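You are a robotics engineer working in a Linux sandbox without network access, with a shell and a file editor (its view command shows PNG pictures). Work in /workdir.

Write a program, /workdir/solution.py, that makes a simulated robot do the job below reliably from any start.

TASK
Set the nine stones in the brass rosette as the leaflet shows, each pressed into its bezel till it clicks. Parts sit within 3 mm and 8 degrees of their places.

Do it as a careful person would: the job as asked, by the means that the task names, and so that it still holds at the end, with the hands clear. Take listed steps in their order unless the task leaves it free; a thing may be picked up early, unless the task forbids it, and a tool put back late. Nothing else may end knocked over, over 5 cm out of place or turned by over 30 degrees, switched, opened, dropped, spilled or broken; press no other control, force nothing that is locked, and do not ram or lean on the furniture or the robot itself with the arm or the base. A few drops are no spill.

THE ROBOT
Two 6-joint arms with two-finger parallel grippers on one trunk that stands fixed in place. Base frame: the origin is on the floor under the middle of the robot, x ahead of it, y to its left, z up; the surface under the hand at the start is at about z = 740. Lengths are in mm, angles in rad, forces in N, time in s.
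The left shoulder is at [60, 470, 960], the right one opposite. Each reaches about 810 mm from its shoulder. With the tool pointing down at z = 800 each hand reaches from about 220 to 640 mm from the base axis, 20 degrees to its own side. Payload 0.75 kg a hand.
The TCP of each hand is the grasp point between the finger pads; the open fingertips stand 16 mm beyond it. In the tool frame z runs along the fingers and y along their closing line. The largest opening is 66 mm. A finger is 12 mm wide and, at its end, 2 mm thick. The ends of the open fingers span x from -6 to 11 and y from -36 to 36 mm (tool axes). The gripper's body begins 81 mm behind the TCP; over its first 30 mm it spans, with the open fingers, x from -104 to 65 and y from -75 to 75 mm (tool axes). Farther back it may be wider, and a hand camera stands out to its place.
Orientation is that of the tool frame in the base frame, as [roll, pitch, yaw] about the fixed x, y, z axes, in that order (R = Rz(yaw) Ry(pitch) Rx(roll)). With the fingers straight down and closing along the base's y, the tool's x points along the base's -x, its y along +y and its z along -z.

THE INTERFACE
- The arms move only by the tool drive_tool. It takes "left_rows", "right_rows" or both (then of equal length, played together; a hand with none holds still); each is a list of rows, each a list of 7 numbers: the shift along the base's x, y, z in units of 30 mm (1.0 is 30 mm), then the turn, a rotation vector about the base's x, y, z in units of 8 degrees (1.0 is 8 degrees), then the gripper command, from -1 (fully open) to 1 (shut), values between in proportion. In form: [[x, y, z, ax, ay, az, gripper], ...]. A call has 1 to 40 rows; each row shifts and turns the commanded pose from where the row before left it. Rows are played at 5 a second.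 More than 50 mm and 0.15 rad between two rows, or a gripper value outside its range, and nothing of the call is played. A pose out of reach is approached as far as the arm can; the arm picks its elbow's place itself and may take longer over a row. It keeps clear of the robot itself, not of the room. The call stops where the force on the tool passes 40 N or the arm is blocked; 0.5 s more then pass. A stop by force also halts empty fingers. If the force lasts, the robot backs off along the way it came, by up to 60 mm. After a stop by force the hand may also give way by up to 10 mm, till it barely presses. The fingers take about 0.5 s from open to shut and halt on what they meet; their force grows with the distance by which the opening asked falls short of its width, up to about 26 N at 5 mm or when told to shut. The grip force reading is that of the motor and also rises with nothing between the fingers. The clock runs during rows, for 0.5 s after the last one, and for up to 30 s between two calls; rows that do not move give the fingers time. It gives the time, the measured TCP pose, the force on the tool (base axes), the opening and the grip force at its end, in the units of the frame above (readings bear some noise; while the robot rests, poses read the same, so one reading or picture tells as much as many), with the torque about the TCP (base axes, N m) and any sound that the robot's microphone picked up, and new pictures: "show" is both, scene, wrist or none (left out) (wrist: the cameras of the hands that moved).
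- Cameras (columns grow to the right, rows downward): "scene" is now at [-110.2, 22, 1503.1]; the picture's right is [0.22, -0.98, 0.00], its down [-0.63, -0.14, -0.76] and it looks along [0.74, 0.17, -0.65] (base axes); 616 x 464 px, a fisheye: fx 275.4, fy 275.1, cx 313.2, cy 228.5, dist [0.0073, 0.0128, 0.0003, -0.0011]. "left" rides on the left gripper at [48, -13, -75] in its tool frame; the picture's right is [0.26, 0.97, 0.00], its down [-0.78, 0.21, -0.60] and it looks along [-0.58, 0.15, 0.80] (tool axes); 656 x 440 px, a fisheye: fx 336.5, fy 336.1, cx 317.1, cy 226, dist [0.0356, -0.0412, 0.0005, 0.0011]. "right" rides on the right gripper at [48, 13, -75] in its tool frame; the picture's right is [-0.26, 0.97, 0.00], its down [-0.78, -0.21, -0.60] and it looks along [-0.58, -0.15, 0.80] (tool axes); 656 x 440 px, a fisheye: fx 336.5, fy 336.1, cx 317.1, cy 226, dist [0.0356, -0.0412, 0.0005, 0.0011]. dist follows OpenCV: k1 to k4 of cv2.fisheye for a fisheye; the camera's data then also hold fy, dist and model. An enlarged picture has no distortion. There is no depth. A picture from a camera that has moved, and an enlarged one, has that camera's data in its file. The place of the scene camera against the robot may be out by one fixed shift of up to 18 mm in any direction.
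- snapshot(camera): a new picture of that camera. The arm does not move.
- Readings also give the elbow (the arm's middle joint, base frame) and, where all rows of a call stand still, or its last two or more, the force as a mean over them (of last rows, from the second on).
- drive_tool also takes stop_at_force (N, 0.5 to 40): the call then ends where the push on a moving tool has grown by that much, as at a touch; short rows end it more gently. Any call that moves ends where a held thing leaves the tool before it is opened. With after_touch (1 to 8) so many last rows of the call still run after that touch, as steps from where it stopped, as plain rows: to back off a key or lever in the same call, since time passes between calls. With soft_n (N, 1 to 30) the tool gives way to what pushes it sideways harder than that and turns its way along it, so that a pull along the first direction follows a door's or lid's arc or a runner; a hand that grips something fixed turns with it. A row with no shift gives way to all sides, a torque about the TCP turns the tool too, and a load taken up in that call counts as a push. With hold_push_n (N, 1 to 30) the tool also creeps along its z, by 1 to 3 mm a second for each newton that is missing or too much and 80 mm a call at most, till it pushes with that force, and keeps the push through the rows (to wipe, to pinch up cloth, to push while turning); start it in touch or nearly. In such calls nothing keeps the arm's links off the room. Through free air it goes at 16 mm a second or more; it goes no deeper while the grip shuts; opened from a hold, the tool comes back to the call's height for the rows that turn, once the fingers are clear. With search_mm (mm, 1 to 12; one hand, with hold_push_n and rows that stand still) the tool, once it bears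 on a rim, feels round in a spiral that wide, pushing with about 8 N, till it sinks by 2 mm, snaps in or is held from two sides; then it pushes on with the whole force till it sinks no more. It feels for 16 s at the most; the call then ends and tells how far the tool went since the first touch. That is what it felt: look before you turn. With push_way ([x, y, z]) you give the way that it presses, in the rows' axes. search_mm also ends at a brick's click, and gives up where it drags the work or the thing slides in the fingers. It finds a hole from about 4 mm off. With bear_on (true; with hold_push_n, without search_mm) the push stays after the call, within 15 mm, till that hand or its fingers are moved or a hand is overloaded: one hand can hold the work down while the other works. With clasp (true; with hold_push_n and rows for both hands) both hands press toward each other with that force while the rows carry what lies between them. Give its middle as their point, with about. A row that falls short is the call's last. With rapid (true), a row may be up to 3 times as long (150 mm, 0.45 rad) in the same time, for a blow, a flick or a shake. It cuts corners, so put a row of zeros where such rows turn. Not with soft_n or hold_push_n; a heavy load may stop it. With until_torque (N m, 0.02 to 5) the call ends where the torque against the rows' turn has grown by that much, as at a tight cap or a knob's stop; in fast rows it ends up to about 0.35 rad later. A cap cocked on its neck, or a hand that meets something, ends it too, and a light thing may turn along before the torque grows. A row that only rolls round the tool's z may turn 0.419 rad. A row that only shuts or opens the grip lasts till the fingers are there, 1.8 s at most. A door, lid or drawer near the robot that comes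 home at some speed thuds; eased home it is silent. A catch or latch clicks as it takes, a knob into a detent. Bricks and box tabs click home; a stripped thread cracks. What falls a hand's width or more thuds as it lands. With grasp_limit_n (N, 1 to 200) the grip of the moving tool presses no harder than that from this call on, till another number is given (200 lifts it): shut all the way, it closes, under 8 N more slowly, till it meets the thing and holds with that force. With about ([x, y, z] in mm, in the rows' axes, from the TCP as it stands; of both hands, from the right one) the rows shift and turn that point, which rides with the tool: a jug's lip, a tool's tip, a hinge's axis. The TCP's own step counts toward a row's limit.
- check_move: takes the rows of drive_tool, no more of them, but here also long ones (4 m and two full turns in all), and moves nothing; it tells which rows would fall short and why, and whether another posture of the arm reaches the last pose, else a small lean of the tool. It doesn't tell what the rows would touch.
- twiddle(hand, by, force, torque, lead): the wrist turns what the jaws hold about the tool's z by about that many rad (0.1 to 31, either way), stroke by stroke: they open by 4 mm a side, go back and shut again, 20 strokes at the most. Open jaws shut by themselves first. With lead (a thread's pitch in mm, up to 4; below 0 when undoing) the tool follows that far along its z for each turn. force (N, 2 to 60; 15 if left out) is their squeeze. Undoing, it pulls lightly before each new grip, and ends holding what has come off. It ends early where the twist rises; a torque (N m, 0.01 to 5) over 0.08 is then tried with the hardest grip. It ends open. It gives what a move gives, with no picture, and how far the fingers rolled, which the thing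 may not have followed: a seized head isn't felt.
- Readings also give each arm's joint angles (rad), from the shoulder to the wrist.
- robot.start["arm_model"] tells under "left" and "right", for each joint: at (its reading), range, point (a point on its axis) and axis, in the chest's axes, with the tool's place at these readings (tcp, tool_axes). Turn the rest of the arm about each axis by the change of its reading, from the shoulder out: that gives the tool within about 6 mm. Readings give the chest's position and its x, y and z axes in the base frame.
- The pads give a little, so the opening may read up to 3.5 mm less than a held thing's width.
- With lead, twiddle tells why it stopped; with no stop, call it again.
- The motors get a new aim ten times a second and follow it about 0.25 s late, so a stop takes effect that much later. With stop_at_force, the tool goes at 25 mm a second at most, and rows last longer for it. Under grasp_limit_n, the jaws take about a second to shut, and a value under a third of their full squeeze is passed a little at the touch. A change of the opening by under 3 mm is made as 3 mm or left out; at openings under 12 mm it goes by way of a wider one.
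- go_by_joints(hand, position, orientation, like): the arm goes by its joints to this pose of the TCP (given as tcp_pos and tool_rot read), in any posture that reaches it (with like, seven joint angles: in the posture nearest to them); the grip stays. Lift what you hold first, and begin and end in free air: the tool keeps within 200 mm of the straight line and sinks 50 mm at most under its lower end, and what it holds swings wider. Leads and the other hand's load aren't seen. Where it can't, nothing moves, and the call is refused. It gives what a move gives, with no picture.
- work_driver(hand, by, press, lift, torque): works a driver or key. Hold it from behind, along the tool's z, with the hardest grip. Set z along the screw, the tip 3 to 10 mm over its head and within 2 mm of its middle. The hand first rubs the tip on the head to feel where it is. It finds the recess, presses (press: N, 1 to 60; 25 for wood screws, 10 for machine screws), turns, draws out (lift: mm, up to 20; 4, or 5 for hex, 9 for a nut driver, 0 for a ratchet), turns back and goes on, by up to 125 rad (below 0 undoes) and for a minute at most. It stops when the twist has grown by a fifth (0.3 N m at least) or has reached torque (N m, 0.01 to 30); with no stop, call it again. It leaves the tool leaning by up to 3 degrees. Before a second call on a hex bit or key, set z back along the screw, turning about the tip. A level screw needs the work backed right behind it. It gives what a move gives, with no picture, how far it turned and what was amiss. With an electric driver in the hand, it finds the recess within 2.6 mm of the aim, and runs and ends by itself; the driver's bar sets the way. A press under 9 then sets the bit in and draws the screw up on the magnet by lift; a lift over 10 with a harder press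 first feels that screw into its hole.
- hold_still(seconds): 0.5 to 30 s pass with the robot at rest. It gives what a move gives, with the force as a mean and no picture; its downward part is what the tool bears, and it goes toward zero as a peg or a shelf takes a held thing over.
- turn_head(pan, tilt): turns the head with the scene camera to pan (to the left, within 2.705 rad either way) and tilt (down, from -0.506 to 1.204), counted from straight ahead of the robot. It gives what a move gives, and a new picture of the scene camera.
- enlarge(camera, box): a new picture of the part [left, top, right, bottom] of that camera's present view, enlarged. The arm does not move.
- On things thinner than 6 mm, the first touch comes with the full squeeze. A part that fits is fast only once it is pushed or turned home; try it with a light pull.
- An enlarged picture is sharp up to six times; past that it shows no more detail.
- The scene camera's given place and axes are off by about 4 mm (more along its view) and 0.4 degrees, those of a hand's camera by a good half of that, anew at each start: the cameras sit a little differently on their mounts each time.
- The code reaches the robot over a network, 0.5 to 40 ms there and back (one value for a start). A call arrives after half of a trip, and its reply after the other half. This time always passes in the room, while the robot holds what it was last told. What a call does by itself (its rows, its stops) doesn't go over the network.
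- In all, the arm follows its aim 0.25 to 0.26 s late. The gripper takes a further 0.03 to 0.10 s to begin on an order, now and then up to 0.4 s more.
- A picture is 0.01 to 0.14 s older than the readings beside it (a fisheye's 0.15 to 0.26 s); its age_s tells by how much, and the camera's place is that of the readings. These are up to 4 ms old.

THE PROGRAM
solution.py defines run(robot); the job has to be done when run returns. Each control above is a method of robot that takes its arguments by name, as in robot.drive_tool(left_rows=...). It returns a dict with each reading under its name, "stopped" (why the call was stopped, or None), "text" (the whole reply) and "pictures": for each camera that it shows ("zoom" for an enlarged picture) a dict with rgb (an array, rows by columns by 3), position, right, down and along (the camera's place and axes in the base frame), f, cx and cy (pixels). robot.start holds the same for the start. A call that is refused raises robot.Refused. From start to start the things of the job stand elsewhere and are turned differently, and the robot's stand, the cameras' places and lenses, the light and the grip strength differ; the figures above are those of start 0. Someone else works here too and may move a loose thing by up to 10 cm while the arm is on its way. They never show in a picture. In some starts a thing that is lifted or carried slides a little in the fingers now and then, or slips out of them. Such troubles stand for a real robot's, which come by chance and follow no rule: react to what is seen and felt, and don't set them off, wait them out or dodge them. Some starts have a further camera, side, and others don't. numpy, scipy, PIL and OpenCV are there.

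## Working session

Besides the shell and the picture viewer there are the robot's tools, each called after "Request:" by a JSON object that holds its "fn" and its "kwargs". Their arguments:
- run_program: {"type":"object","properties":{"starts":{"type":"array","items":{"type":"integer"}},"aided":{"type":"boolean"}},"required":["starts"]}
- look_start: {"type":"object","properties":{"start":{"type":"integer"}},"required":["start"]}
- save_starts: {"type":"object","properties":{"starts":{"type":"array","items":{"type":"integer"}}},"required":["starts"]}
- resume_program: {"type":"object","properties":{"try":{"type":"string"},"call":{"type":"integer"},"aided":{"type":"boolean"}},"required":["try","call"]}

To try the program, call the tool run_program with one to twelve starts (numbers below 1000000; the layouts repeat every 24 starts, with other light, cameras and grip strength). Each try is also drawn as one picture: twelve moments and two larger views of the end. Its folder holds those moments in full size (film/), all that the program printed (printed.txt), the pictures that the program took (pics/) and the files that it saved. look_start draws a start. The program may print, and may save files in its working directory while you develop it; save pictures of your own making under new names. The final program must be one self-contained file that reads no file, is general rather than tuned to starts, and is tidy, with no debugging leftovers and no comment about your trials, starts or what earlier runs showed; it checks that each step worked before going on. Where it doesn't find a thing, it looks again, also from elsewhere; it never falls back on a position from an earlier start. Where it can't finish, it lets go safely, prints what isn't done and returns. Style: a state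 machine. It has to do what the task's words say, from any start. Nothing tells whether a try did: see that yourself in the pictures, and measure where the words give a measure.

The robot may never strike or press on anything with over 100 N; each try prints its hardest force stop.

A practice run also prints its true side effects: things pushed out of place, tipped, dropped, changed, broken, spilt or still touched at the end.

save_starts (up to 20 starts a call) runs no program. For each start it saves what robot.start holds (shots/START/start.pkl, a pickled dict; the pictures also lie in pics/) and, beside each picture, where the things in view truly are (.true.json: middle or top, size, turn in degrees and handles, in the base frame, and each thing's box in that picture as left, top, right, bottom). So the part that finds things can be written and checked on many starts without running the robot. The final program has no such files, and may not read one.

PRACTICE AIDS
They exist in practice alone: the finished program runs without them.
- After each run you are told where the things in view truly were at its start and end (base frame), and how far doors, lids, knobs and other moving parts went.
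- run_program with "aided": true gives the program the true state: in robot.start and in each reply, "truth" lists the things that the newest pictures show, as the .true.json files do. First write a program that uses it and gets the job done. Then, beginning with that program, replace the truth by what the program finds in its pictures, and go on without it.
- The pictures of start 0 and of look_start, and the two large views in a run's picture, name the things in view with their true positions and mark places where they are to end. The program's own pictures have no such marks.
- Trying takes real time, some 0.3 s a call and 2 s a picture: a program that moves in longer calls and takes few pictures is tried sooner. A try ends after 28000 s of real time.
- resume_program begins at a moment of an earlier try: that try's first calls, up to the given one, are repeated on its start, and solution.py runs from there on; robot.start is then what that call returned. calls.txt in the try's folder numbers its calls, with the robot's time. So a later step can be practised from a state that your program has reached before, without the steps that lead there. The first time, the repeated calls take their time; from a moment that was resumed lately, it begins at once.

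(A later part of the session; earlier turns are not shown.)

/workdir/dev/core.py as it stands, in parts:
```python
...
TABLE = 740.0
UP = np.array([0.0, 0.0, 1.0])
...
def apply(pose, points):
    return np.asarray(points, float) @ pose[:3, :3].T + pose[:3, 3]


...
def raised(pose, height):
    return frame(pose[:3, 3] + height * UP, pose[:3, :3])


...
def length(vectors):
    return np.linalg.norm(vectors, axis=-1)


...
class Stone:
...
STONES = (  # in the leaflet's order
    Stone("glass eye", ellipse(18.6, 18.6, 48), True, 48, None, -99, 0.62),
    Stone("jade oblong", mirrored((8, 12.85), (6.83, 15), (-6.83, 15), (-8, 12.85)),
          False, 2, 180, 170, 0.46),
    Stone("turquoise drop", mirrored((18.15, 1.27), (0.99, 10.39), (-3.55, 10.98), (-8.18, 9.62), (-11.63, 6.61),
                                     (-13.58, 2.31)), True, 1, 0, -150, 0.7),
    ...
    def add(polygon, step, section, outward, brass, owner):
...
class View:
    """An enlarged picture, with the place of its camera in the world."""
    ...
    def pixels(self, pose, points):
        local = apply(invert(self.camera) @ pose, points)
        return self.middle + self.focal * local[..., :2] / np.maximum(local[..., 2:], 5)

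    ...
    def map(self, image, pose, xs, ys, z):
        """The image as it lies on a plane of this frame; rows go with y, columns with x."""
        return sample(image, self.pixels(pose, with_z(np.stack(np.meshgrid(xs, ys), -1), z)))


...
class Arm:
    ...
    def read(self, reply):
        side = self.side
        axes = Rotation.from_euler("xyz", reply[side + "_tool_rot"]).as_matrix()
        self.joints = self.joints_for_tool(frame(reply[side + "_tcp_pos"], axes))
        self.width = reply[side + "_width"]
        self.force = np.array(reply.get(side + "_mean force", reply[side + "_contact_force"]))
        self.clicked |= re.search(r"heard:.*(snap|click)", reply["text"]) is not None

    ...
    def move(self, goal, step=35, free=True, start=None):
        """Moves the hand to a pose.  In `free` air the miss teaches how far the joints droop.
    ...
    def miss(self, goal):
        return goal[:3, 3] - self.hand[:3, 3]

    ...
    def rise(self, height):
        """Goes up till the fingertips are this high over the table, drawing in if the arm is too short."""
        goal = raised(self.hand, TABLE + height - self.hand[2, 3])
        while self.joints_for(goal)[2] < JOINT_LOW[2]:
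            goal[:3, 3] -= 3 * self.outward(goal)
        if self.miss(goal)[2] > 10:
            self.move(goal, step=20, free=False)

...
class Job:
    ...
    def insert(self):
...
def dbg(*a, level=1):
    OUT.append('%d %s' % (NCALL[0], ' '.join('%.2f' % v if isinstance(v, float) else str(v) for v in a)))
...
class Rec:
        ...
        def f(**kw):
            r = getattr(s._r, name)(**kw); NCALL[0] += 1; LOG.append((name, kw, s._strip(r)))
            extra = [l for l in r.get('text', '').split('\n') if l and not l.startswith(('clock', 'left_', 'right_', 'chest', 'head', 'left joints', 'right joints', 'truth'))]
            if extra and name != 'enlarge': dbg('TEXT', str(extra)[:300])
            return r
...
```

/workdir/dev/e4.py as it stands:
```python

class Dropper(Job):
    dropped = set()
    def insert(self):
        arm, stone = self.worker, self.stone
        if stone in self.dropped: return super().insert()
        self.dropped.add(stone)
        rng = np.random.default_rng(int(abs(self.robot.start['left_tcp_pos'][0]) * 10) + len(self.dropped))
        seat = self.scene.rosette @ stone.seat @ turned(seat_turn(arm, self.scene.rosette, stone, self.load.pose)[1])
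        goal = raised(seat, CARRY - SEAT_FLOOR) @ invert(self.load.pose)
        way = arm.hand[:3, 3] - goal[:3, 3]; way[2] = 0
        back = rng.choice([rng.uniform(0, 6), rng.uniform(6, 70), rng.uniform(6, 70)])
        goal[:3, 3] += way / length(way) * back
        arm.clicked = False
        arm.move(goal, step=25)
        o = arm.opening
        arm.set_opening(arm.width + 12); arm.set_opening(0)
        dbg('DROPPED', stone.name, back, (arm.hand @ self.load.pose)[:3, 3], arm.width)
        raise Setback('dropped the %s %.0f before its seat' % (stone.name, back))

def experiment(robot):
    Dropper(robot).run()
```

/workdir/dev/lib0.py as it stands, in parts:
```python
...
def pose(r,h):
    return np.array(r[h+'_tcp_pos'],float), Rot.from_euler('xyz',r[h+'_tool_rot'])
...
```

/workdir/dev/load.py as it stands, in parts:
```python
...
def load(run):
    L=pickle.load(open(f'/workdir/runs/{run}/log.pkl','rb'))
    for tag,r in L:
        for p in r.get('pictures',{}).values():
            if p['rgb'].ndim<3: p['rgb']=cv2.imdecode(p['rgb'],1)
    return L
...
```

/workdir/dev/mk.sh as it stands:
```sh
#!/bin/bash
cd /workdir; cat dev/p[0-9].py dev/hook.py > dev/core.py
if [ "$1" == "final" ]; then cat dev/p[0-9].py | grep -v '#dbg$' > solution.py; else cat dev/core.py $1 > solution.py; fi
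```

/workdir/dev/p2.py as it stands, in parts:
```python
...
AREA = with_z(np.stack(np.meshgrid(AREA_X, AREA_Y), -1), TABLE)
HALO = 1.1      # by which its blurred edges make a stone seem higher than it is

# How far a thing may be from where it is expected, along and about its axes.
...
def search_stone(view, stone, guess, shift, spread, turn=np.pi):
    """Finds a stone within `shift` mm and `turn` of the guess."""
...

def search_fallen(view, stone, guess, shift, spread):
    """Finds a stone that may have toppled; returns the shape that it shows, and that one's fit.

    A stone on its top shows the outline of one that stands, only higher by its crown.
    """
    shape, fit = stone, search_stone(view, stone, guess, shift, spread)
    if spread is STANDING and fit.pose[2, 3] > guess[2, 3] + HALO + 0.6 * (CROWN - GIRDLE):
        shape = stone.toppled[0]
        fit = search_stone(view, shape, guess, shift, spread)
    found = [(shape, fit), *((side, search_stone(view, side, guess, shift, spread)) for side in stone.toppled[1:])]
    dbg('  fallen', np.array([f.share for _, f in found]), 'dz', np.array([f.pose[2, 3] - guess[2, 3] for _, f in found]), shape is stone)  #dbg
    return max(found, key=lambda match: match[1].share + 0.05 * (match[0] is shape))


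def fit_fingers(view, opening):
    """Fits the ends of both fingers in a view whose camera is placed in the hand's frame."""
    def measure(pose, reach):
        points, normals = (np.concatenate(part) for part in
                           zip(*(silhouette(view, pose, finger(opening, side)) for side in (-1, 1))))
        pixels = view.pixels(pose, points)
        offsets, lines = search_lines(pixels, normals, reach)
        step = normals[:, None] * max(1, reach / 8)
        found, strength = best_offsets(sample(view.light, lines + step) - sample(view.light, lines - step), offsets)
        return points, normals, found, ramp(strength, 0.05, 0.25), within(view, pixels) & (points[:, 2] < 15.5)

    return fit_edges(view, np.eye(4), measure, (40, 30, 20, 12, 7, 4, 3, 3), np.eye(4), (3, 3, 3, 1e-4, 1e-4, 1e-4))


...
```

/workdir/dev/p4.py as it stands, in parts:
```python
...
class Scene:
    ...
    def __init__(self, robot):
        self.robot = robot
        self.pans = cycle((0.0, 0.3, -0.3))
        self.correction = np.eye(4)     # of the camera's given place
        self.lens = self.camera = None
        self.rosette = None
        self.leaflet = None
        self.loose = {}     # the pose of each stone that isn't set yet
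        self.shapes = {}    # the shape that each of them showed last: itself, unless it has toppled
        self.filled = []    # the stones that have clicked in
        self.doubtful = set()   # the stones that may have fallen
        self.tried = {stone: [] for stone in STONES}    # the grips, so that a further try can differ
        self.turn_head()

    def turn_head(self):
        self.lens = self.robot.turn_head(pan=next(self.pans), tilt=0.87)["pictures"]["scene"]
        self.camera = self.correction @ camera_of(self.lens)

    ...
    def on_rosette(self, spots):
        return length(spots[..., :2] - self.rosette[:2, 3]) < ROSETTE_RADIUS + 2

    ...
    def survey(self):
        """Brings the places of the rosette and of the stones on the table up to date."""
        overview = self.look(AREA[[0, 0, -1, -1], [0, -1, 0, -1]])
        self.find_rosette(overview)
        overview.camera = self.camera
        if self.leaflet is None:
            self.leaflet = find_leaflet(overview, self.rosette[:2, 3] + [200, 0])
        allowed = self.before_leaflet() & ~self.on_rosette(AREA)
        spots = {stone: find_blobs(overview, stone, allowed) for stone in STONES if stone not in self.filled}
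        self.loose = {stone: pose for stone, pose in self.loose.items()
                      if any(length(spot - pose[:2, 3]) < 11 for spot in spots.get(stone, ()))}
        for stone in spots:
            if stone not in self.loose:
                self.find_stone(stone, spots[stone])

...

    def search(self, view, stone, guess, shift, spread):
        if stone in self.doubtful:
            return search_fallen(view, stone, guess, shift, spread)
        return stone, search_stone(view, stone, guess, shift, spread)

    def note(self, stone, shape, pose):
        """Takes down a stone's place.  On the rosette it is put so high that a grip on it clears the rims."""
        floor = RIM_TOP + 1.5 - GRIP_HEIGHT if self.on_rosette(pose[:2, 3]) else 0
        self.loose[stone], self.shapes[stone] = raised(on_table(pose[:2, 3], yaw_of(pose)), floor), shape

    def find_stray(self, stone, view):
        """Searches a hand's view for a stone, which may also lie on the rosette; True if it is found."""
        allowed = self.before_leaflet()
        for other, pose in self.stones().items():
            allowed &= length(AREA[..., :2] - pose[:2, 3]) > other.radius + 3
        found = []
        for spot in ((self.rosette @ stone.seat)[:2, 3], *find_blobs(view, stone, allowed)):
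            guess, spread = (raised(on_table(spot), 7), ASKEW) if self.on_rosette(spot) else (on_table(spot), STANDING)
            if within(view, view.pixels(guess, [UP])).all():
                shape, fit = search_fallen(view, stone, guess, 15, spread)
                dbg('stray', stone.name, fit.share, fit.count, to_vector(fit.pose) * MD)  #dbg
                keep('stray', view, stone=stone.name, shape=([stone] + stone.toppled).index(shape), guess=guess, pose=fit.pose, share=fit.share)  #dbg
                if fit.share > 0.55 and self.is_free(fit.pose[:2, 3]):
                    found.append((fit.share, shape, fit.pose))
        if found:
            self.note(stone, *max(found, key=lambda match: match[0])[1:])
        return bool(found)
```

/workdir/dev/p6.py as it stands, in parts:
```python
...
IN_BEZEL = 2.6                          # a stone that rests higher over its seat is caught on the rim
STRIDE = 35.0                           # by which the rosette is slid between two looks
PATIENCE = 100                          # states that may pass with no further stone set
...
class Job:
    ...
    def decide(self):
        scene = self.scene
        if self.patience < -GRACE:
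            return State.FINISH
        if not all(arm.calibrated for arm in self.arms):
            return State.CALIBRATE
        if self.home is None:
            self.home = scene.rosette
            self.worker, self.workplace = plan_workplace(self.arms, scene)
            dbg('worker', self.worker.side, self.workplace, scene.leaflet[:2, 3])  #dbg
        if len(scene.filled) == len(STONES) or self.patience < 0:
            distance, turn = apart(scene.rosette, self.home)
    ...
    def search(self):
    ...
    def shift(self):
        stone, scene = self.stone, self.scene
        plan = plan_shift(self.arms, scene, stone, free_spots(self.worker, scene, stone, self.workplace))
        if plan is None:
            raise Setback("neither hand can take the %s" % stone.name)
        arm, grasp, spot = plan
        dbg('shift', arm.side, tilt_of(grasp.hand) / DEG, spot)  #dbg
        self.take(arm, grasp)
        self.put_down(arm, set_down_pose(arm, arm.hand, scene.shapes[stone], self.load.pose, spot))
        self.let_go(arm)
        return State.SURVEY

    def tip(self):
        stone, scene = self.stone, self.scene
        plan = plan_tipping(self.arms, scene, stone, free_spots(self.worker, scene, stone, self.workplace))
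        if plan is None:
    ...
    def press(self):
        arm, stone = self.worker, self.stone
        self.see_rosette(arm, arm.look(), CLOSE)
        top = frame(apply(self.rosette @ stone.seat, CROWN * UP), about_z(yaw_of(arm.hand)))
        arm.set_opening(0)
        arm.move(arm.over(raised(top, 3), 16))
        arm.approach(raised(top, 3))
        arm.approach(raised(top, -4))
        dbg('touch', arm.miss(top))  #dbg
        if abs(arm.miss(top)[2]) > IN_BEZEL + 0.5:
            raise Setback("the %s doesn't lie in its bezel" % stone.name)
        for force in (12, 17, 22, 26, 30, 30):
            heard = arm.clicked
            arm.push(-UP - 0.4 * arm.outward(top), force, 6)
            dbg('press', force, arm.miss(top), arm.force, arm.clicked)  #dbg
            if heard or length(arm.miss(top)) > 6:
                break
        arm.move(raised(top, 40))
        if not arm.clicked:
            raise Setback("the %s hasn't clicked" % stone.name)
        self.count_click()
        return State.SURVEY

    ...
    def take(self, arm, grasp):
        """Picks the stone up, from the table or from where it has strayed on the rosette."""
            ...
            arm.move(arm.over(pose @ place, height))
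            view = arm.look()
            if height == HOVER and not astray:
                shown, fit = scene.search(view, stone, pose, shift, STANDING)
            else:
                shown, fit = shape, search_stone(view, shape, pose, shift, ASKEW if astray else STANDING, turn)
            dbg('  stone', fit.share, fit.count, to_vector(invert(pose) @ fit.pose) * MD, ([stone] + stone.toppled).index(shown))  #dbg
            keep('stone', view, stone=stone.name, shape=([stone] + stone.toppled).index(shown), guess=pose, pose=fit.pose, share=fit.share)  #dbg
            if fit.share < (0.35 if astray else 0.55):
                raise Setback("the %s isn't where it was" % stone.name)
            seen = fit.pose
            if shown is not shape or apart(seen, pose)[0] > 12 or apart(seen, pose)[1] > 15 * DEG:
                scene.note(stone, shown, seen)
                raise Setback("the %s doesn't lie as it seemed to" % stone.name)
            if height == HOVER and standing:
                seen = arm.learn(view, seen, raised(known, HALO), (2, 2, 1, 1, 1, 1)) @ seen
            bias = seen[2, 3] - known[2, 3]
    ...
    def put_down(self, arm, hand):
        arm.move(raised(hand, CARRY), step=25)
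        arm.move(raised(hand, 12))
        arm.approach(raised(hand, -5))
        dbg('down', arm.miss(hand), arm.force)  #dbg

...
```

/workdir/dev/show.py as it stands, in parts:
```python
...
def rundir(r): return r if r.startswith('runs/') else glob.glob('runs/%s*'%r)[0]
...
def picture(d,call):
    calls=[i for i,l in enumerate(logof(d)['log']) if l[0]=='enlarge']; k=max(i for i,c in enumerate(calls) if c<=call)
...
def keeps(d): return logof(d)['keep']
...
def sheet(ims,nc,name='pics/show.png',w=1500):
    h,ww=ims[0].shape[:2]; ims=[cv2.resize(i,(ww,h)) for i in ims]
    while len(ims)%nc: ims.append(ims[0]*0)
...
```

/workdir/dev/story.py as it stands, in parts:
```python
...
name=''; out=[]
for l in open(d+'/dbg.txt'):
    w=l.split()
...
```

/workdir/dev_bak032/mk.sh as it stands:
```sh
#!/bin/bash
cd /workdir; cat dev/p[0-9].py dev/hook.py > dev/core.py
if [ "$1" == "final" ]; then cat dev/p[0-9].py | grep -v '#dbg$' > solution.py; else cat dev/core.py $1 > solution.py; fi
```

Request:
{"fn": "run_program", "kwargs": {"starts": [33,35], "aided": true}}

```text
start 33: the program ran to its end; ended at 2138 s after 1705 calls; force stops 0; side effects: none; picture: runs/033_start33/film.png
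truly, at the start (base frame, mm): turquoise drop stone middle [488.0, 131.0, 748.0], turned -154.0 degrees; carnelian square stone middle [589.0, -287.0, 749.0], turned -111.0 degrees; lapis oval stone middle [283.0, -176.0, 749.0], turned -21.0 degrees; citrine triangle stone middle [252.0, 27.0, 749.0], turned 82.0 degrees; jade oblong stone middle [350.0, 36.0, 749.0], turned -54.0 degrees; rose quartz marquise stone middle [367.0, -117.0, 749.0], turned -3.0 degrees; onyx hexagon stone middle [543.0, 263.0, 749.0], turned 87.0 degrees; amethyst trapeze stone middle [348.0, -283.0, 748.0], turned 131.0 degrees; glass eye cabochon middle [675.0, 184.0, 749.0], turned -9.0 degrees; brass rosette middle [520.0, -60.0, 745.0], turned -90.0 degrees
truly, at the end (base frame, mm): turquoise drop stone middle [579.0, -60.0, 754.0], turned -90.0 degrees; carnelian square stone middle [499.0, -279.0, 748.0], turned -103.0 degrees; lapis oval stone middle [510.0, -126.0, 754.0], turned -90.0 degrees; citrine triangle stone middle [252.0, 27.0, 749.0], turned 82.0 degrees; jade oblong stone middle [444.0, -60.0, 754.0], turned 90.0 degrees; rose quartz marquise stone middle [464.0, -13.0, 754.0], turned 91.0 degrees; onyx hexagon stone middle [510.0, 6.0, 754.0], turned -90.0 degrees; amethyst trapeze stone middle [348.0, -283.0, 748.0], turned 131.0 degrees; glass eye cabochon middle [510.0, -60.0, 754.0], turned 33.0 degrees
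he glass eye 1 before its seat
Setback: the glass eye has slid in the fingers
Setback: the right arm was stopped: stopped in row 7 (right hand): the held thing left the tool; the commanded pose is now the measured one
Setback: dropped the jade oblong 30 before its seat
Setback: the jade oblong doesn't lie as it seemed to
Setback: the jade oblong doesn't lie as it seemed to
Setback: dropped the turquoise drop 43 before its seat
Setback: the turquoise drop has slid in the fingers
Setback: the turquoise drop has slid in the fingers
Setback: dropped the onyx hexagon 3 before its seat
Setback: the onyx hexagon doesn't lie as it seemed to
Setback: the onyx hexagon doesn't lie as it seemed to
Setback: the onyx hexagon doesn't lie as it seemed to
Setback: the onyx hexagon doesn't lie as it seemed to
Setback: the onyx hexagon doesn't lie as it seemed to
Setback: the onyx hexagon doesn't lie as it seemed to
Setback: the onyx hexagon doesn't lie as it seemed to
Setback: dropped the lapis oval 12 before its seat
Setback: the lapis oval doesn't lie as it seemed to
Setback: the lapis oval doesn't lie as it seemed to
Setback: the lapis oval doesn't lie as it seemed to
Setback: dropped the rose quartz marquise 29 before its seat
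Setback: the rose quartz marquise doesn't lie as it seemed to
Setback: dropped the carnelian square 2 before its seat
Setback: the carnelian square doesn't lie as it seemed to
Setback: the carnelian square doesn't lie as it seemed to
Setback: the carnelian square doesn't lie as it seemed to
Setback: the carnelian square isn't where it was
Setback: the carnelian square doesn't lie as it seemed to
Setback: the carnelian square doesn't lie as it seemed to
Setback: the carnelian square doesn't lie as it seemed to
Setback: the carnelian square doesn't lie as it seemed to
Setback: the carnelian square doesn't lie as it seemed to
Setback: the carnelian square isn't where it was
Setback: the carnelian square hasn't clicked
Setback: the carnelian square hasn't clicked
Setback: the carnelian square doesn't lie as it seemed to
Setback: the carnelian square isn't where it was
Setback: the carnelian square doesn't lie as it seemed to
Setback: the carnelian square doesn't lie as it seemed to
Setback: the carnelian square doesn't lie as it seemed to
Setback: the carnelian square isn't where it was
Setback: the carnelian square has slid in the fingers
Not set: carnelian square, amethyst trapeze, citrine triangle.
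The rosette lies 0 mm from where it lay at first.

start 35: the program ran to its end; ended at 1834 s after 1655 calls; force stops 0; side effects: none; picture: runs/033_start35/film.png
truly, at the start (base frame, mm): turquoise drop stone middle [414.0, 275.0, 748.0], turned -147.0 degrees; carnelian square stone middle [367.0, -126.0, 749.0], turned -158.0 degrees; lapis oval stone middle [291.0, 6.0, 749.0], turned -160.0 degrees; citrine triangle stone middle [414.0, 345.0, 749.0], turned 11.0 degrees; jade oblong stone middle [500.0, -105.0, 749.0], turned 159.0 degrees; rose quartz marquise stone middle [573.0, -219.0, 749.0], turned 32.0 degrees; onyx hexagon stone middle [342.0, 82.0, 749.0], turned -62.0 degrees; amethyst trapeze stone middle [477.0, 200.0, 748.0], turned -82.0 degrees; glass eye cabochon middle [586.0, 240.0, 749.0], turned 116.0 degrees; brass rosette middle [520.0, 40.0, 745.0], turned -90.0 degrees
truly, at the end (base frame, mm): turquoise drop stone middle [578.0, 39.0, 754.0], turned -91.0 degrees; carnelian square stone middle [367.0, -126.0, 749.0], turned -158.0 degrees; lapis oval stone middle [510.0, -26.0, 753.0], turned -91.0 degrees; citrine triangle stone middle [414.0, 345.0, 749.0], turned 11.0 degrees; jade oblong stone middle [444.0, 40.0, 754.0], turned 89.0 degrees; rose quartz marquise stone middle [573.0, -219.0, 749.0], turned 32.0 degrees; onyx hexagon stone middle [511.0, 106.0, 754.0], turned 150.0 degrees; amethyst trapeze stone middle [517.0, 294.0, 748.0], turned -72.0 degrees; glass eye cabochon middle [510.0, 40.0, 754.0], turned 34.0 degrees
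Setback: the glass eye isn't where it was
Setback: the glass eye doesn't lie as it seemed to
Setback: dropped the glass eye 57 before its seat
Setback: dropped the jade oblong 2 before its seat
Setback: the jade oblong doesn't lie as it seemed to
Setback: dropped the turquoise drop 64 before its seat
Setback: dropped the onyx hexagon 32 before its seat
Setback: dropped the lapis oval 2 before its seat
Setback: the lapis oval hasn't clicked
Setback: the lapis oval doesn't lie as it seemed to
Setback: the lapis oval hasn't clicked
Setback: the lapis oval hasn't clicked
Setback: the lapis oval hasn't clicked
Setback: the lapis oval doesn't lie as it seemed to
Setback: the lapis oval hasn't clicked
Setback: the lapis oval doesn't lie as it seemed to
Setback: the lapis oval doesn't go into its bezel
Setback: the lapis oval doesn't lie as it seemed to
Setback: the lapis oval hasn't clicked
Setback: the lapis oval hasn't clicked
Not set: lapis oval, rose quartz marquise, carnelian square, amethyst trapeze, citrine triangle.
The rosette lies 0 mm from where it lay at first.
```

```bash
cd /workdir && python3 dev/story.py 033_start33 | sed 's/doesn.t lie as it seemed to/other/g'; echo ======; python3 dev/story.py 033_start35 | sed 's/doesn.t lie as it seemed to/other/g'
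```

```text
rose quartz marquise: 38 SHIFT s0=0.98[367 -117 749 t0]

glass eye: 99 SHIFT s0=0.97[675 184 749 t0] !the left arm was stopped: stopped in row 5 (left hand): the  | 120 SHIFT s0=0.97[680 190 749 t0] | 151 PICK s0=0.92[331 -22 749 t0] !the right arm was stopped: stopped in row 5 (right hand): th | 172 PICK s0=0.94[330 -22 749 t0] DROP | 196 SEARCH stray 0.82[422 -145 755 t0] stray 0.81[422 -145 755 t0] | 199 SHIFT s0=0.87[422 -145 755 t0] | 230 PICK s0=0.95[496 -278 749 t0] !has slid in the fingers !the right arm was stopped: stopped in row 7 (right hand): th | 254 SEARCH stray 0.94[436 -169 757 t13] | 257 SHIFT s0=0.97[436 -169 757 t13] | 286 PICK s0=0.98[498 -280 749 t0] PRESS

jade oblong: 349 PICK s0=0.78[350 36 749 t0] DROP | 374 TIP s3=0.74[301 -86 748 t90] !other | 380 TIP | 380 SHIFT s3=0.73[301 -86 748 t90] | 411 PICK s3=0.71[339 -4 748 t90] !other | 417 TIP s3=0.56[339 -4 748 t90] | 444 PICK s0=0.77[455 -296 749 t0] PRESS

turquoise drop: 515 SHIFT s0=0.93[488 131 748 t0] | 546 PICK s0=1.00[333 -12 748 t0] DROP | 571 SEARCH stray 0.96[458 -116 757 t17] | 574 SHIFT s0=0.95[458 -116 757 t17] | 603 PICK s0=0.96[507 -275 748 t0] !has slid in the fingers | 637 PICK s0=0.94[510 -275 748 t0] !has slid in the fingers | 671 PICK s0=1.00[513 -275 748 t0] PRESS

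onyx hexagon: 730 SHIFT s0=0.82[543 263 749 t0] | 760 PICK s0=0.87[333 -10 749 t0] DROP | 784 SEARCH stray 0.69[419 -78 757 t18] | 787 SHIFT s2=0.61[419 -78 757 t18] !other | 793 SEARCH stray 0.67[419 -78 757 t18] | 796 SHIFT s2=0.63[419 -78 757 t18] !other | 802 SEARCH stray 0.62[419 -78 757 t18] | 805 SHIFT s0=0.70[419 -78 757 t18] !other | 811 SEARCH stray 0.71[419 -78 757 t18] | 814 SHIFT s2=0.62[419 -78 757 t18] !other | 820 SEARCH stray 0.73[419 -78 757 t18] | 823 SHIFT s2=0.58[419 -78 757 t18] !other | 829 SEARCH stray 0.59[419 -78 757 t18] | 832 SHIFT s2=0.57[419 -78 757 t18] !other | 838 SEARCH stray 0.69[419 -78 757 t18] | 841 SHIFT s2=0.52[419 -78 757 t18] !other | 847 SEARCH stray 0.74[419 -78 757 t18] stray 0.85[419 -78 757 t18] stray 0.85[419 -78 757 t18] | 852 SHIFT s0=0.75[419 -78 757 t18] | 881 PICK s0=0.89[335 -8 749 t0] PRESS

lapis oval: 943 PICK s0=0.98[283 -176 749 t0] DROP | 967 SEARCH stray 0.95[393 -213 755 t90] | 970 SHIFT s3=0.96[393 -213 755 t90] | 998 PICK s2=0.98[420 -308 750 t90] !other | 1004 TIP s3=0.85[420 -308 750 t90] !other | 1010 TIP s2=0.87[420 -308 750 t90] !other | 1016 TIP s2=0.89[420 -308 750 t90] | 1048 PICK s0=0.98[429 -340 749 t0] PRESS

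rose quartz marquise: 1111 PICK s0=0.98[289 -64 749 t0] DROP | 1135 TIP | 1135 SHIFT s2=0.81[296 -70 749 t90] !other | 1141 TIP s2=0.74[296 -70 749 t90] | 1172 PICK s0=0.98[298 -226 749 t0] PRESS

carnelian square: 1245 PICK s0=0.80[589 -287 749 t0] DROP | 1269 SEARCH stray 0.75[443 -172 753 t180] | 1272 SHIFT s0=0.70[443 -172 753 t180] | 1299 PICK s1=0.99[495 -278 748 t180] !other | 1305 TIP s0=0.64[495 -278 748 t180] !other | 1311 PICK s1=1.00[495 -278 748 t180] !other | 1317 TIP s0=0.00[495 -278 748 t180] !isn't where it was | 1324 PICK s1=0.95[495 -278 748 t180] !other | 1330 TIP s0=0.62[495 -278 748 t180] !other | 1336 PICK s1=0.93[495 -278 748 t180] !other | 1342 TIP s0=0.62[495 -278 748 t180] !other | 1348 PICK s1=0.96[495 -278 748 t180] !other | 1354 TIP s0=0.00[495 -278 748 t180] !isn't where it was | 1361 PICK s0=0.76[495 -278 748 t180] PRESS !hasn't clicked | 1430 SEARCH stray 0.75[?] stray 0.75[?] | 1433 SHIFT s0=0.71[?] | 1462 PICK s0=0.71[497 -278 748 t180] PRESS !hasn't clicked | 1532 SEARCH stray 0.71[?] stray 0.71[?] | 1535 SHIFT s0=0.67[?] | 1564 PICK s1=1.00[497 -279 748 t180] !other | 1570 TIP s0=0.00[497 -279 748 t180] !isn't where it was | 1577 PICK s1=1.00[497 -279 748 t180] !other | 1583 TIP s0=0.66[497 -279 748 t180] !other | 1589 PICK s1=0.97[497 -279 748 t180] !other | 1595 TIP s0=0.00[497 -279 748 t180] !isn't where it was | 1602 PICK s0=0.77[497 -279 748 t180] !has slid in the fingers
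======


amethyst trapeze: 39 SHIFT s0=0.83[477 200 748 t0]

glass eye: 127 PICK s0=0.00[615 178 749 t0] !isn't where it was | 134 SHIFT s0=0.97[615 178 749 t0] | 163 TIP s0=1.00[595 337 749 t0] !other | 169 PICK s0=0.95[595 337 749 t0] DROP | 192 SEARCH stray 0.96[496 187 758 t14] | 195 SHIFT s0=0.98[496 187 758 t14] | 226 PICK s0=0.95[562 247 749 t0] PRESS

jade oblong: 289 SHIFT s0=0.83[500 -105 749 t0] | 320 PICK s0=0.89[369 22 749 t0] DROP | 344 PICK s3=0.76[324 170 748 t90] !other | 350 TIP s3=0.61[324 170 748 t90] | 383 PICK s0=0.83[277 181 749 t0] PRESS

turquoise drop: 442 PICK s0=0.95[414 275 748 t0] DROP | 466 SEARCH stray 0.97[471 202 758 t20] | 469 SHIFT s0=1.00[471 202 758 t20] | 497 PICK s0=0.99[352 299 748 t0] PRESS

onyx hexagon: 562 PICK s0=0.91[342 82 749 t0] DROP | 587 SEARCH stray 0.86[446 195 754 t0] | 590 SHIFT s0=0.85[446 195 754 t0] | 618 PICK s0=0.75[351 293 749 t0] PRESS

lapis oval: 678 PICK s0=1.00[291 6 749 t0] DROP | 702 SEARCH stray 0.56[464 103 754 t169] stray 0.89[464 103 754 t169] | 705 SHIFT s0=0.90[464 103 754 t169] | 736 PICK s0=0.83[368 22 748 t180] PRESS !hasn't clicked | 802 SEARCH stray 0.80[441 93 753 t180] stray 0.80[441 93 753 t180] | 805 SHIFT s0=0.92[441 93 753 t180] | 836 PICK s0=0.83[370 19 748 t180] !other | 842 PICK s0=0.94[370 19 748 t180] PRESS !hasn't clicked | 909 SEARCH stray 0.79[439 94 753 t180] stray 0.80[439 94 753 t180] | 912 SHIFT s0=0.92[439 94 753 t180] | 941 PICK s0=0.84[368 23 748 t180] PRESS !hasn't clicked | 1008 SEARCH stray 0.73[?] stray 0.77[?] | 1011 SHIFT s0=0.90[?] | 1039 PICK s0=0.98[367 22 748 t180] PRESS !hasn't clicked | 1117 SEARCH stray 0.74[437 95 753 t180] stray 0.74[437 95 753 t180] | 1120 SHIFT s0=0.91[437 95 753 t180] | 1149 TIP s0=0.98[367 24 748 t180] !other | 1155 PICK s0=0.98[367 24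 748 t180] PRESS !hasn't clicked | 1224 SEARCH stray 0.81[437 96 753 t180] stray 0.81[437 96 753 t180] | 1227 SHIFT s0=0.95[437 96 753 t180] | 1255 TIP s0=0.89[367 22 748 t180] !other | 1261 PICK s0=0.98[367 22 748 t180] !doesn't go into its bezel | 1373 PICK s0=0.82[369 21 748 t180] !other | 1379 PICK s0=0.91[369 21 748 t180] PRESS !hasn't clicked | 1447 SEARCH stray 0.79[?] stray 0.81[?] | 1450 SHIFT s0=0.90[?] | 1481 PICK s0=0.94[369 22 748 t180] PRESS !hasn't clicked
```

```bash
cd /workdir && python3 - <<'EOF'
import sys; sys.path.insert(0,'dev')
from show import *
ims=[]
for run,calls in (('033_start33',(1247,1249,1301,1307,1319,1363,1365,945)),('033_start35',(738,740,838,1041,1151,680,682,346))):
    d=rundir(run); D=open(d+'/dbg.txt').read().split('\n')
    for c in calls:
        k=[k for k in keeps(d) if k['call']==c and k['kind']=='stone'][0]; p=picture(d,c); v=View(p,k['camera'])
        m=v.pixels(k['guess'],8*UP); im=cv2.resize(cv2.getRectSubPix(p['rgb'],(150,150),tuple(map(float,m))),(300,300),interpolation=cv2.INTER_CUBIC); cv2.putText(im,str(c),(5,20),0,.6,(255,255,255),2); ims.append(im)
        print(c,[l.split('fallen')[1] for l in D if l.startswith('%d '%c) and 'fallen' in l],'z %.1f'%(k['pose'][2,3]-TABLE))
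sheet(ims,4)
EOF
```

```text
1247 [] z 3.1
1249 [] z 2.6
1301 [' [0.99 0.57] dz [-0.51  2.63] False'] z -0.5
1307 [' [0.64 0.62] dz [-1.38 -2.34] True'] z -1.4
1319 [' [0. 0.] dz [0. 0.] True'] z 0.0
1363 [' [0.76 0.59] dz [ 4.05 -5.29] True'] z 4.0
1365 [] z 1.9
945 [] z -1.2
738 [' [0.83 0.53 0.56] dz [ 0.94 -1.51  2.51] True'] z 0.9
740 [] z 1.9
838 [' [0.83 0.6  0.57] dz [-2.08  1.53 -0.58] True'] z -2.1
1041 [' [0.98 0.55 0.52] dz [3.93 0.83 2.2 ] True'] z 3.9
1151 [' [0.98 0.62 0.55] dz [3.25 1.35 0.43] True'] z 3.3
680 [] z 0.3
682 [] z 1.3
346 [' [0.58 0.6  0.76] dz [ 3.82 -4.33  0.21] True'] z 0.2
```

View /workdir/pics/show.png

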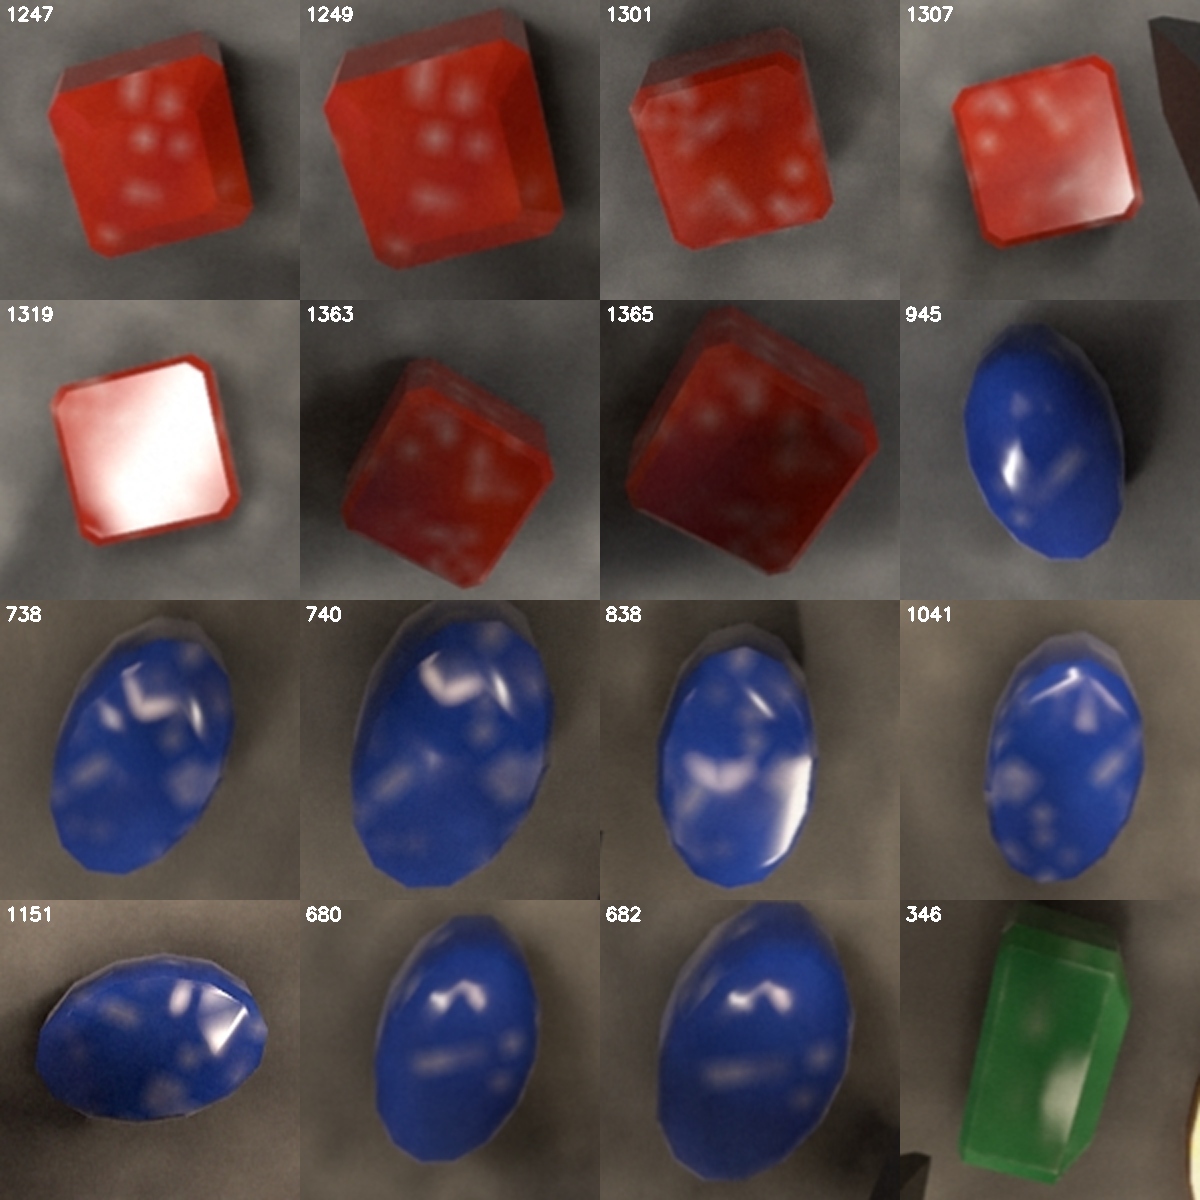

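```bash
cd /workdir && python3 - <<'EOF'
p=open('dev/p2.py').read()
p=p.replace(p[p.index("def search_fallen("):p.index("def fit_fingers(")],"")
p=p.replace("HALO = 1.1      # by which its blurred edges make a stone seem higher than it is\n","")
open('dev/p2.py','w').write(p)

p=open('dev/p4.py').read()
old=p[p.index("    def search(self, view"):p.index("    def note(self")]
p=p.replace(old,'''    def search(self, view, stone, guess, shift, spread):
        """Finds a stone; returns the shape that it shows, and that one's fit."""
        top, *sides = stone.toppled
        shapes = [top if stone in self.upended else stone, *(sides if stone in self.doubtful else ())]
        found = [(shape, search_stone(view, shape, guess, shift, spread)) for shape in shapes]
        dbg('  fallen', np.array([f.share for _, f in found]))  #dbg
        return max(found, key=lambda match: match[1].share + 0.08 * (match[0] is self.shapes[stone]))

''')
p=p.replace("shape, fit = search_fallen(view, stone, guess, 15, spread)","shape, fit = self.search(view, stone, guess, 15, spread)")
old=p[p.index("        self.loose = {}     # the pose"):p.index("        self.turn_head()\n\n    def turn_head")]
p=p.replace(old,'''        self.loose = {}         # the pose of each stone that isn't set yet
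        self.filled = []        # the stones that have clicked in
        self.doubtful = set()   # those that may have toppled
        self.upended = set()    # those thought to lie on their tops, which no picture tells from standing
        self.shapes = {stone: stone for stone in STONES}    # as each was last seen
        self.tried = {stone: [] for stone in STONES}        # the grips, so that a further try can differ
''')
p=p.replace('''        self.loose = {stone: pose for stone, pose in self.loose.items()
                      if any(length(spot - pose[:2, 3]) < 11 for spot in spots.get(stone, ()))}''','''        self.loose = {stone: pose for stone, pose in self.loose.items() if self.on_rosette(pose[:2, 3])
                      or any(length(spot - pose[:2, 3]) < 11 for spot in spots.get(stone, ()))}''')
open('dev/p4.py','w').write(p)

p=open('dev/p6.py').read()
p=p.replace("STRIDE = 35.0 ","HALO = 1.1                              # by which its blurred edges make a stone seem higher than it is\nSTRIDE = 35.0 ")
p=p.replace('''        scene = self.scene
        for arm in sorted(self.arms, key=lambda arm: arm is not self.worker):''','''        scene = self.scene
        scene.doubtful.add(self.stone)
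        for arm in sorted(self.arms, key=lambda arm: arm is not self.worker):''')
p=p.replace('''        self.take(arm, grasp)
        arm.rise(75)
        arm.move(raised(end, 70), step=25)
        self.put_down(arm, raised(end, TABLE - apply(end @ self.load.pose, scene.shapes[stone].corners)[:, 2].min()))
''','''        self.take(arm, grasp)
        lowest = apply(end @ self.load.pose, scene.shapes[stone].corners)[:, 2].min()
        arm.rise(75)
        arm.move(raised(end, 70), step=25)
        self.put_down(arm, raised(end, TABLE - lowest))
        scene.shapes[stone] = stone
        scene.upended.discard(stone)
''')
p=p.replace('''            if heard or length(arm.miss(top)) > 6:
                break
''','''            if heard or length(arm.miss(top)) > 6:
                break
        else:
            self.scene.upended.add(stone)
''')
p=p.replace("if fit.share < (0.35 if astray else 0.55):","if fit.share < (0.55 if standing else 0.35):")
open('dev/p6.py','w').write(p)
EOF
dev/mk.sh dev/e4.py; sed -n '/def press/,/def finish/p' dev/p6.py
```

```text
    def press(self):
        arm, stone = self.worker, self.stone
        self.see_rosette(arm, arm.look(), CLOSE)
        top = frame(apply(self.rosette @ stone.seat, CROWN * UP), about_z(yaw_of(arm.hand)))
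        arm.set_opening(0)
        arm.move(arm.over(raised(top, 3), 16))
        arm.approach(raised(top, 3))
        arm.approach(raised(top, -4))
        dbg('touch', arm.miss(top))  #dbg
        if abs(arm.miss(top)[2]) > IN_BEZEL + 0.5:
            raise Setback("the %s doesn't lie in its bezel" % stone.name)
        for force in (12, 17, 22, 26, 30, 30):
            heard = arm.clicked
            arm.push(-UP - 0.4 * arm.outward(top), force, 6)
            dbg('press', force, arm.miss(top), arm.force, arm.clicked)  #dbg
            if heard or length(arm.miss(top)) > 6:
                break
        else:
            self.scene.upended.add(stone)
        arm.move(raised(top, 40))
        if not arm.clicked:
            raise Setback("the %s hasn't clicked" % stone.name)
        self.count_click()
        return State.SURVEY

    def recover(self):
        self.scene.doubtful.add(self.stone)
        for arm in [arm for arm in self.arms if not arm.parked]:
            if self.load and arm.width > 8 and not arm.clicked:
                self.put_back(arm)
            self.let_go(arm)
            arm.park()
        if self.worker and self.worker.clicked:
            self.count_click()
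        return State.SURVEY

    def finish(self):
```

Request:
{"fn": "run_program", "kwargs": {"starts": [33,35,28], "aided": true}}

```text
start 33: the program ran to its end; ended at 2062 s after 1680 calls; force stops 0; side effects: none; picture: runs/034_start33/film.png
truly, at the start (base frame, mm): turquoise drop stone middle [488.0, 131.0, 748.0], turned -154.0 degrees; carnelian square stone middle [589.0, -287.0, 749.0], turned -111.0 degrees; lapis oval stone middle [283.0, -176.0, 749.0], turned -21.0 degrees; citrine triangle stone middle [252.0, 27.0, 749.0], turned 82.0 degrees; jade oblong stone middle [350.0, 36.0, 749.0], turned -54.0 degrees; rose quartz marquise stone middle [367.0, -117.0, 749.0], turned -3.0 degrees; onyx hexagon stone middle [543.0, 263.0, 749.0], turned 87.0 degrees; amethyst trapeze stone middle [348.0, -283.0, 748.0], turned 131.0 degrees; glass eye cabochon middle [675.0, 184.0, 749.0], turned -9.0 degrees; brass rosette middle [520.0, -60.0, 745.0], turned -90.0 degrees
truly, at the end (base frame, mm): turquoise drop stone middle [579.0, -61.0, 754.0], turned -90.0 degrees; carnelian square stone middle [557.0, -108.0, 754.0], turned -90.0 degrees; lapis oval stone middle [510.0, -127.0, 754.0], turned 90.0 degrees; citrine triangle stone middle [252.0, 27.0, 749.0], turned 82.0 degrees; jade oblong stone middle [445.0, -60.0, 754.0], turned -91.0 degrees; rose quartz marquise stone middle [465.0, -14.0, 754.0], turned -91.0 degrees; onyx hexagon stone middle [511.0, 5.0, 754.0], turned 90.0 degrees; amethyst trapeze stone middle [333.0, -5.0, 749.0], turned -128.0 degrees; glass eye cabochon middle [511.0, -61.0, 754.0], turned -41.0 degrees
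Setback: dropped the glass eye 1 before its seat
Setback: dropped the jade oblong 30 before its seat
Setback: dropped the turquoise drop 43 before its seat
Setback: dropped the onyx hexagon 3 before its seat
Setback: the onyx hexagon has slid in the fingers
Setback: dropped the lapis oval 12 before its seat
Setback: dropped the rose quartz marquise 29 before its seat
Setback: dropped the carnelian square 2 before its seat
Setback: dropped the amethyst trapeze 45 before its seat
Setback: the amethyst trapeze doesn't lie as it seemed to
Setback: the amethyst trapeze doesn't lie as it seemed to
Setback: the right arm was stopped: stopped in row 4 (right hand): the held thing left the tool; the commanded pose is now the measured one
Setback: the amethyst trapeze has slid in the fingers
Setback: the right arm was stopped: stopped in row 18 (right hand): the held thing left the tool; the commanded pose is now the measured one
Setback: the amethyst trapeze doesn't lie as it seemed to
Setback: the amethyst trapeze hasn't clicked
Setback: the amethyst trapeze doesn't lie as it seemed to
Setback: the amethyst trapeze doesn't lie as it seemed to
Setback: the amethyst trapeze doesn't lie as it seemed to
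Setback: the amethyst trapeze isn't where it was
Setback: the amethyst trapeze doesn't lie as it seemed to
Setback: the amethyst trapeze doesn't lie as it seemed to
Setback: the amethyst trapeze has slid in the fingers
Setback: the amethyst trapeze doesn't lie as it seemed to
Not set: amethyst trapeze, citrine triangle.
The rosette lies 1 mm from where it lay at first.

start 35: the program ran to its end; ended at 2122 s after 1714 calls; force stops 0; side effects: none; picture: runs/034_start35/film.png
truly, at the start (base frame, mm): turquoise drop stone middle [414.0, 275.0, 748.0], turned -147.0 degrees; carnelian square stone middle [367.0, -126.0, 749.0], turned -158.0 degrees; lapis oval stone middle [291.0, 6.0, 749.0], turned -160.0 degrees; citrine triangle stone middle [414.0, 345.0, 749.0], turned 11.0 degrees; jade oblong stone middle [500.0, -105.0, 749.0], turned 159.0 degrees; rose quartz marquise stone middle [573.0, -219.0, 749.0], turned 32.0 degrees; onyx hexagon stone middle [342.0, 82.0, 749.0], turned -62.0 degrees; amethyst trapeze stone middle [477.0, 200.0, 748.0], turned -82.0 degrees; glass eye cabochon middle [586.0, 240.0, 749.0], turned 116.0 degrees; brass rosette middle [520.0, 40.0, 745.0], turned -90.0 degrees
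truly, at the end (base frame, mm): turquoise drop stone middle [580.0, 40.0, 754.0], turned -89.0 degrees; carnelian square stone middle [558.0, -6.0, 754.0], turned -180.0 degrees; lapis oval stone middle [512.0, -26.0, 754.0], turned 90.0 degrees; citrine triangle stone middle [476.0, 37.0, 754.0], turned 90.0 degrees; jade oblong stone middle [445.0, 40.0, 754.0], turned -90.0 degrees; rose quartz marquise stone middle [464.0, 86.0, 754.0], turned 91.0 degrees; onyx hexagon stone middle [511.0, 106.0, 754.0], turned -30.0 degrees; amethyst trapeze stone middle [559.0, 88.0, 754.0], turned -91.0 degrees; glass eye cabochon middle [511.0, 40.0, 754.0], turned 84.0 degrees
Setback: dropped the glass eye 57 before its seat
Setback: the jade oblong isn't where it was
Setback: dropped the jade oblong 2 before its seat
Setback: the jade oblong isn't where it was
Setback: the jade oblong hasn't clicked
Setback: dropped the turquoise drop 64 before its seat
Setback: dropped the onyx hexagon 32 before its seat
Setback: dropped the lapis oval 2 before its seat
Setback: the lapis oval doesn't lie as it seemed to
Setback: dropped the rose quartz marquise 1 before its seat
Setback: dropped the carnelian square 31 before its seat
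Setback: dropped the amethyst trapeze 17 before its seat
Setback: dropped the citrine triangle 46 before its seat
Setback: the citrine triangle doesn't lie as it seemed to
Setback: the citrine triangle doesn't lie as it seemed to
Setback: the citrine triangle doesn't lie as it seemed to
Setback: the citrine triangle doesn't lie as it seemed to
Setback: the citrine triangle doesn't lie as it seemed to
Setback: the citrine triangle doesn't lie as it seemed to
Setback: the citrine triangle isn't where it was
Setback: the citrine triangle doesn't lie as it seemed to
Setback: the citrine triangle doesn't lie as it seemed to
Setback: the citrine triangle doesn't lie as it seemed to
Setback: the citrine triangle doesn't lie as it seemed to
Setback: the fingers haven't got the citrine triangle
Setback: the citrine triangle doesn't lie as it seemed to
Setback: the citrine triangle doesn't lie as it seemed to
Setback: the citrine triangle isn't where it was
Setback: the citrine triangle doesn't lie as it seemed to
Setback: the fingers haven't got the citrine triangle
Setback: the citrine triangle isn't where it was
Setback: the citrine triangle doesn't lie as it seemed to
Setback: the citrine triangle doesn't lie as it seemed to
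Setback: the citrine triangle doesn't lie as it seemed to
Not set: citrine triangle.
The rosette lies 1 mm from where it lay at first.

start 28: the program ran to its end; ended at 2211 s after 1916 calls; force stops 0; side effects: none; picture: runs/034_start28/film.png
truly, at the start (base frame, mm): turquoise drop stone middle [326.0, 115.0, 748.0], turned 81.0 degrees; carnelian square stone middle [645.0, -229.0, 749.0], turned 37.0 degrees; lapis oval stone middle [554.0, -242.0, 749.0], turned 164.0 degrees; citrine triangle stone middle [462.0, 329.0, 749.0], turned 70.0 degrees; jade oblong stone middle [561.0, 138.0, 749.0], turned -165.0 degrees; rose quartz marquise stone middle [318.0, -222.0, 749.0], turned -76.0 degrees; onyx hexagon stone middle [505.0, 146.0, 749.0], turned 176.0 degrees; amethyst trapeze stone middle [365.0, -169.0, 748.0], turned -116.0 degrees; glass eye cabochon middle [389.0, 51.0, 749.0], turned -131.0 degrees; brass rosette middle [570.0, -10.0, 745.0], turned -90.0 degrees
truly, at the end (base frame, mm): turquoise drop stone middle [628.0, -11.0, 754.0], turned -90.0 degrees; carnelian square stone middle [607.0, -57.0, 754.0], turned 0.0 degrees; lapis oval stone middle [560.0, -77.0, 754.0], turned 92.0 degrees; citrine triangle stone middle [512.0, -57.0, 754.0], turned 30.0 degrees; jade oblong stone middle [494.0, -10.0, 754.0], turned -89.0 degrees; rose quartz marquise stone middle [514.0, 36.0, 754.0], turned -90.0 degrees; onyx hexagon stone middle [560.0, 55.0, 754.0], turned 90.0 degrees; amethyst trapeze stone middle [608.0, 37.0, 754.0], turned -90.0 degrees; glass eye cabochon middle [560.0, -11.0, 754.0], turned 162.0 degrees
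Setback: dropped the glass eye 1 before its seat
Setback: dropped the jade oblong 27 before its seat
Setback: the jade oblong doesn't lie as it seemed to
Setback: dropped the turquoise drop 68 before its seat
Setback: the turquoise drop doesn't lie as it seemed to
Setback: dropped the onyx hexagon 3 before its seat
Setback: the onyx hexagon doesn't lie as it seemed to
Setback: dropped the lapis oval 47 before its seat
Setback: the lapis oval hasn't clicked
Setback: dropped the rose quartz marquise 47 before its seat
Setback: dropped the carnelian square 4 before its seat
Setback: dropped the amethyst trapeze 70 before its seat
Setback: the amethyst trapeze doesn't lie as it seemed to
Setback: the amethyst trapeze doesn't lie as it seemed to
Setback: the amethyst trapeze hasn't clicked
Setback: dropped the citrine triangle 9 before its seat
All nine stones have clicked in.
The rosette lies 0 mm from where it lay at first.
```

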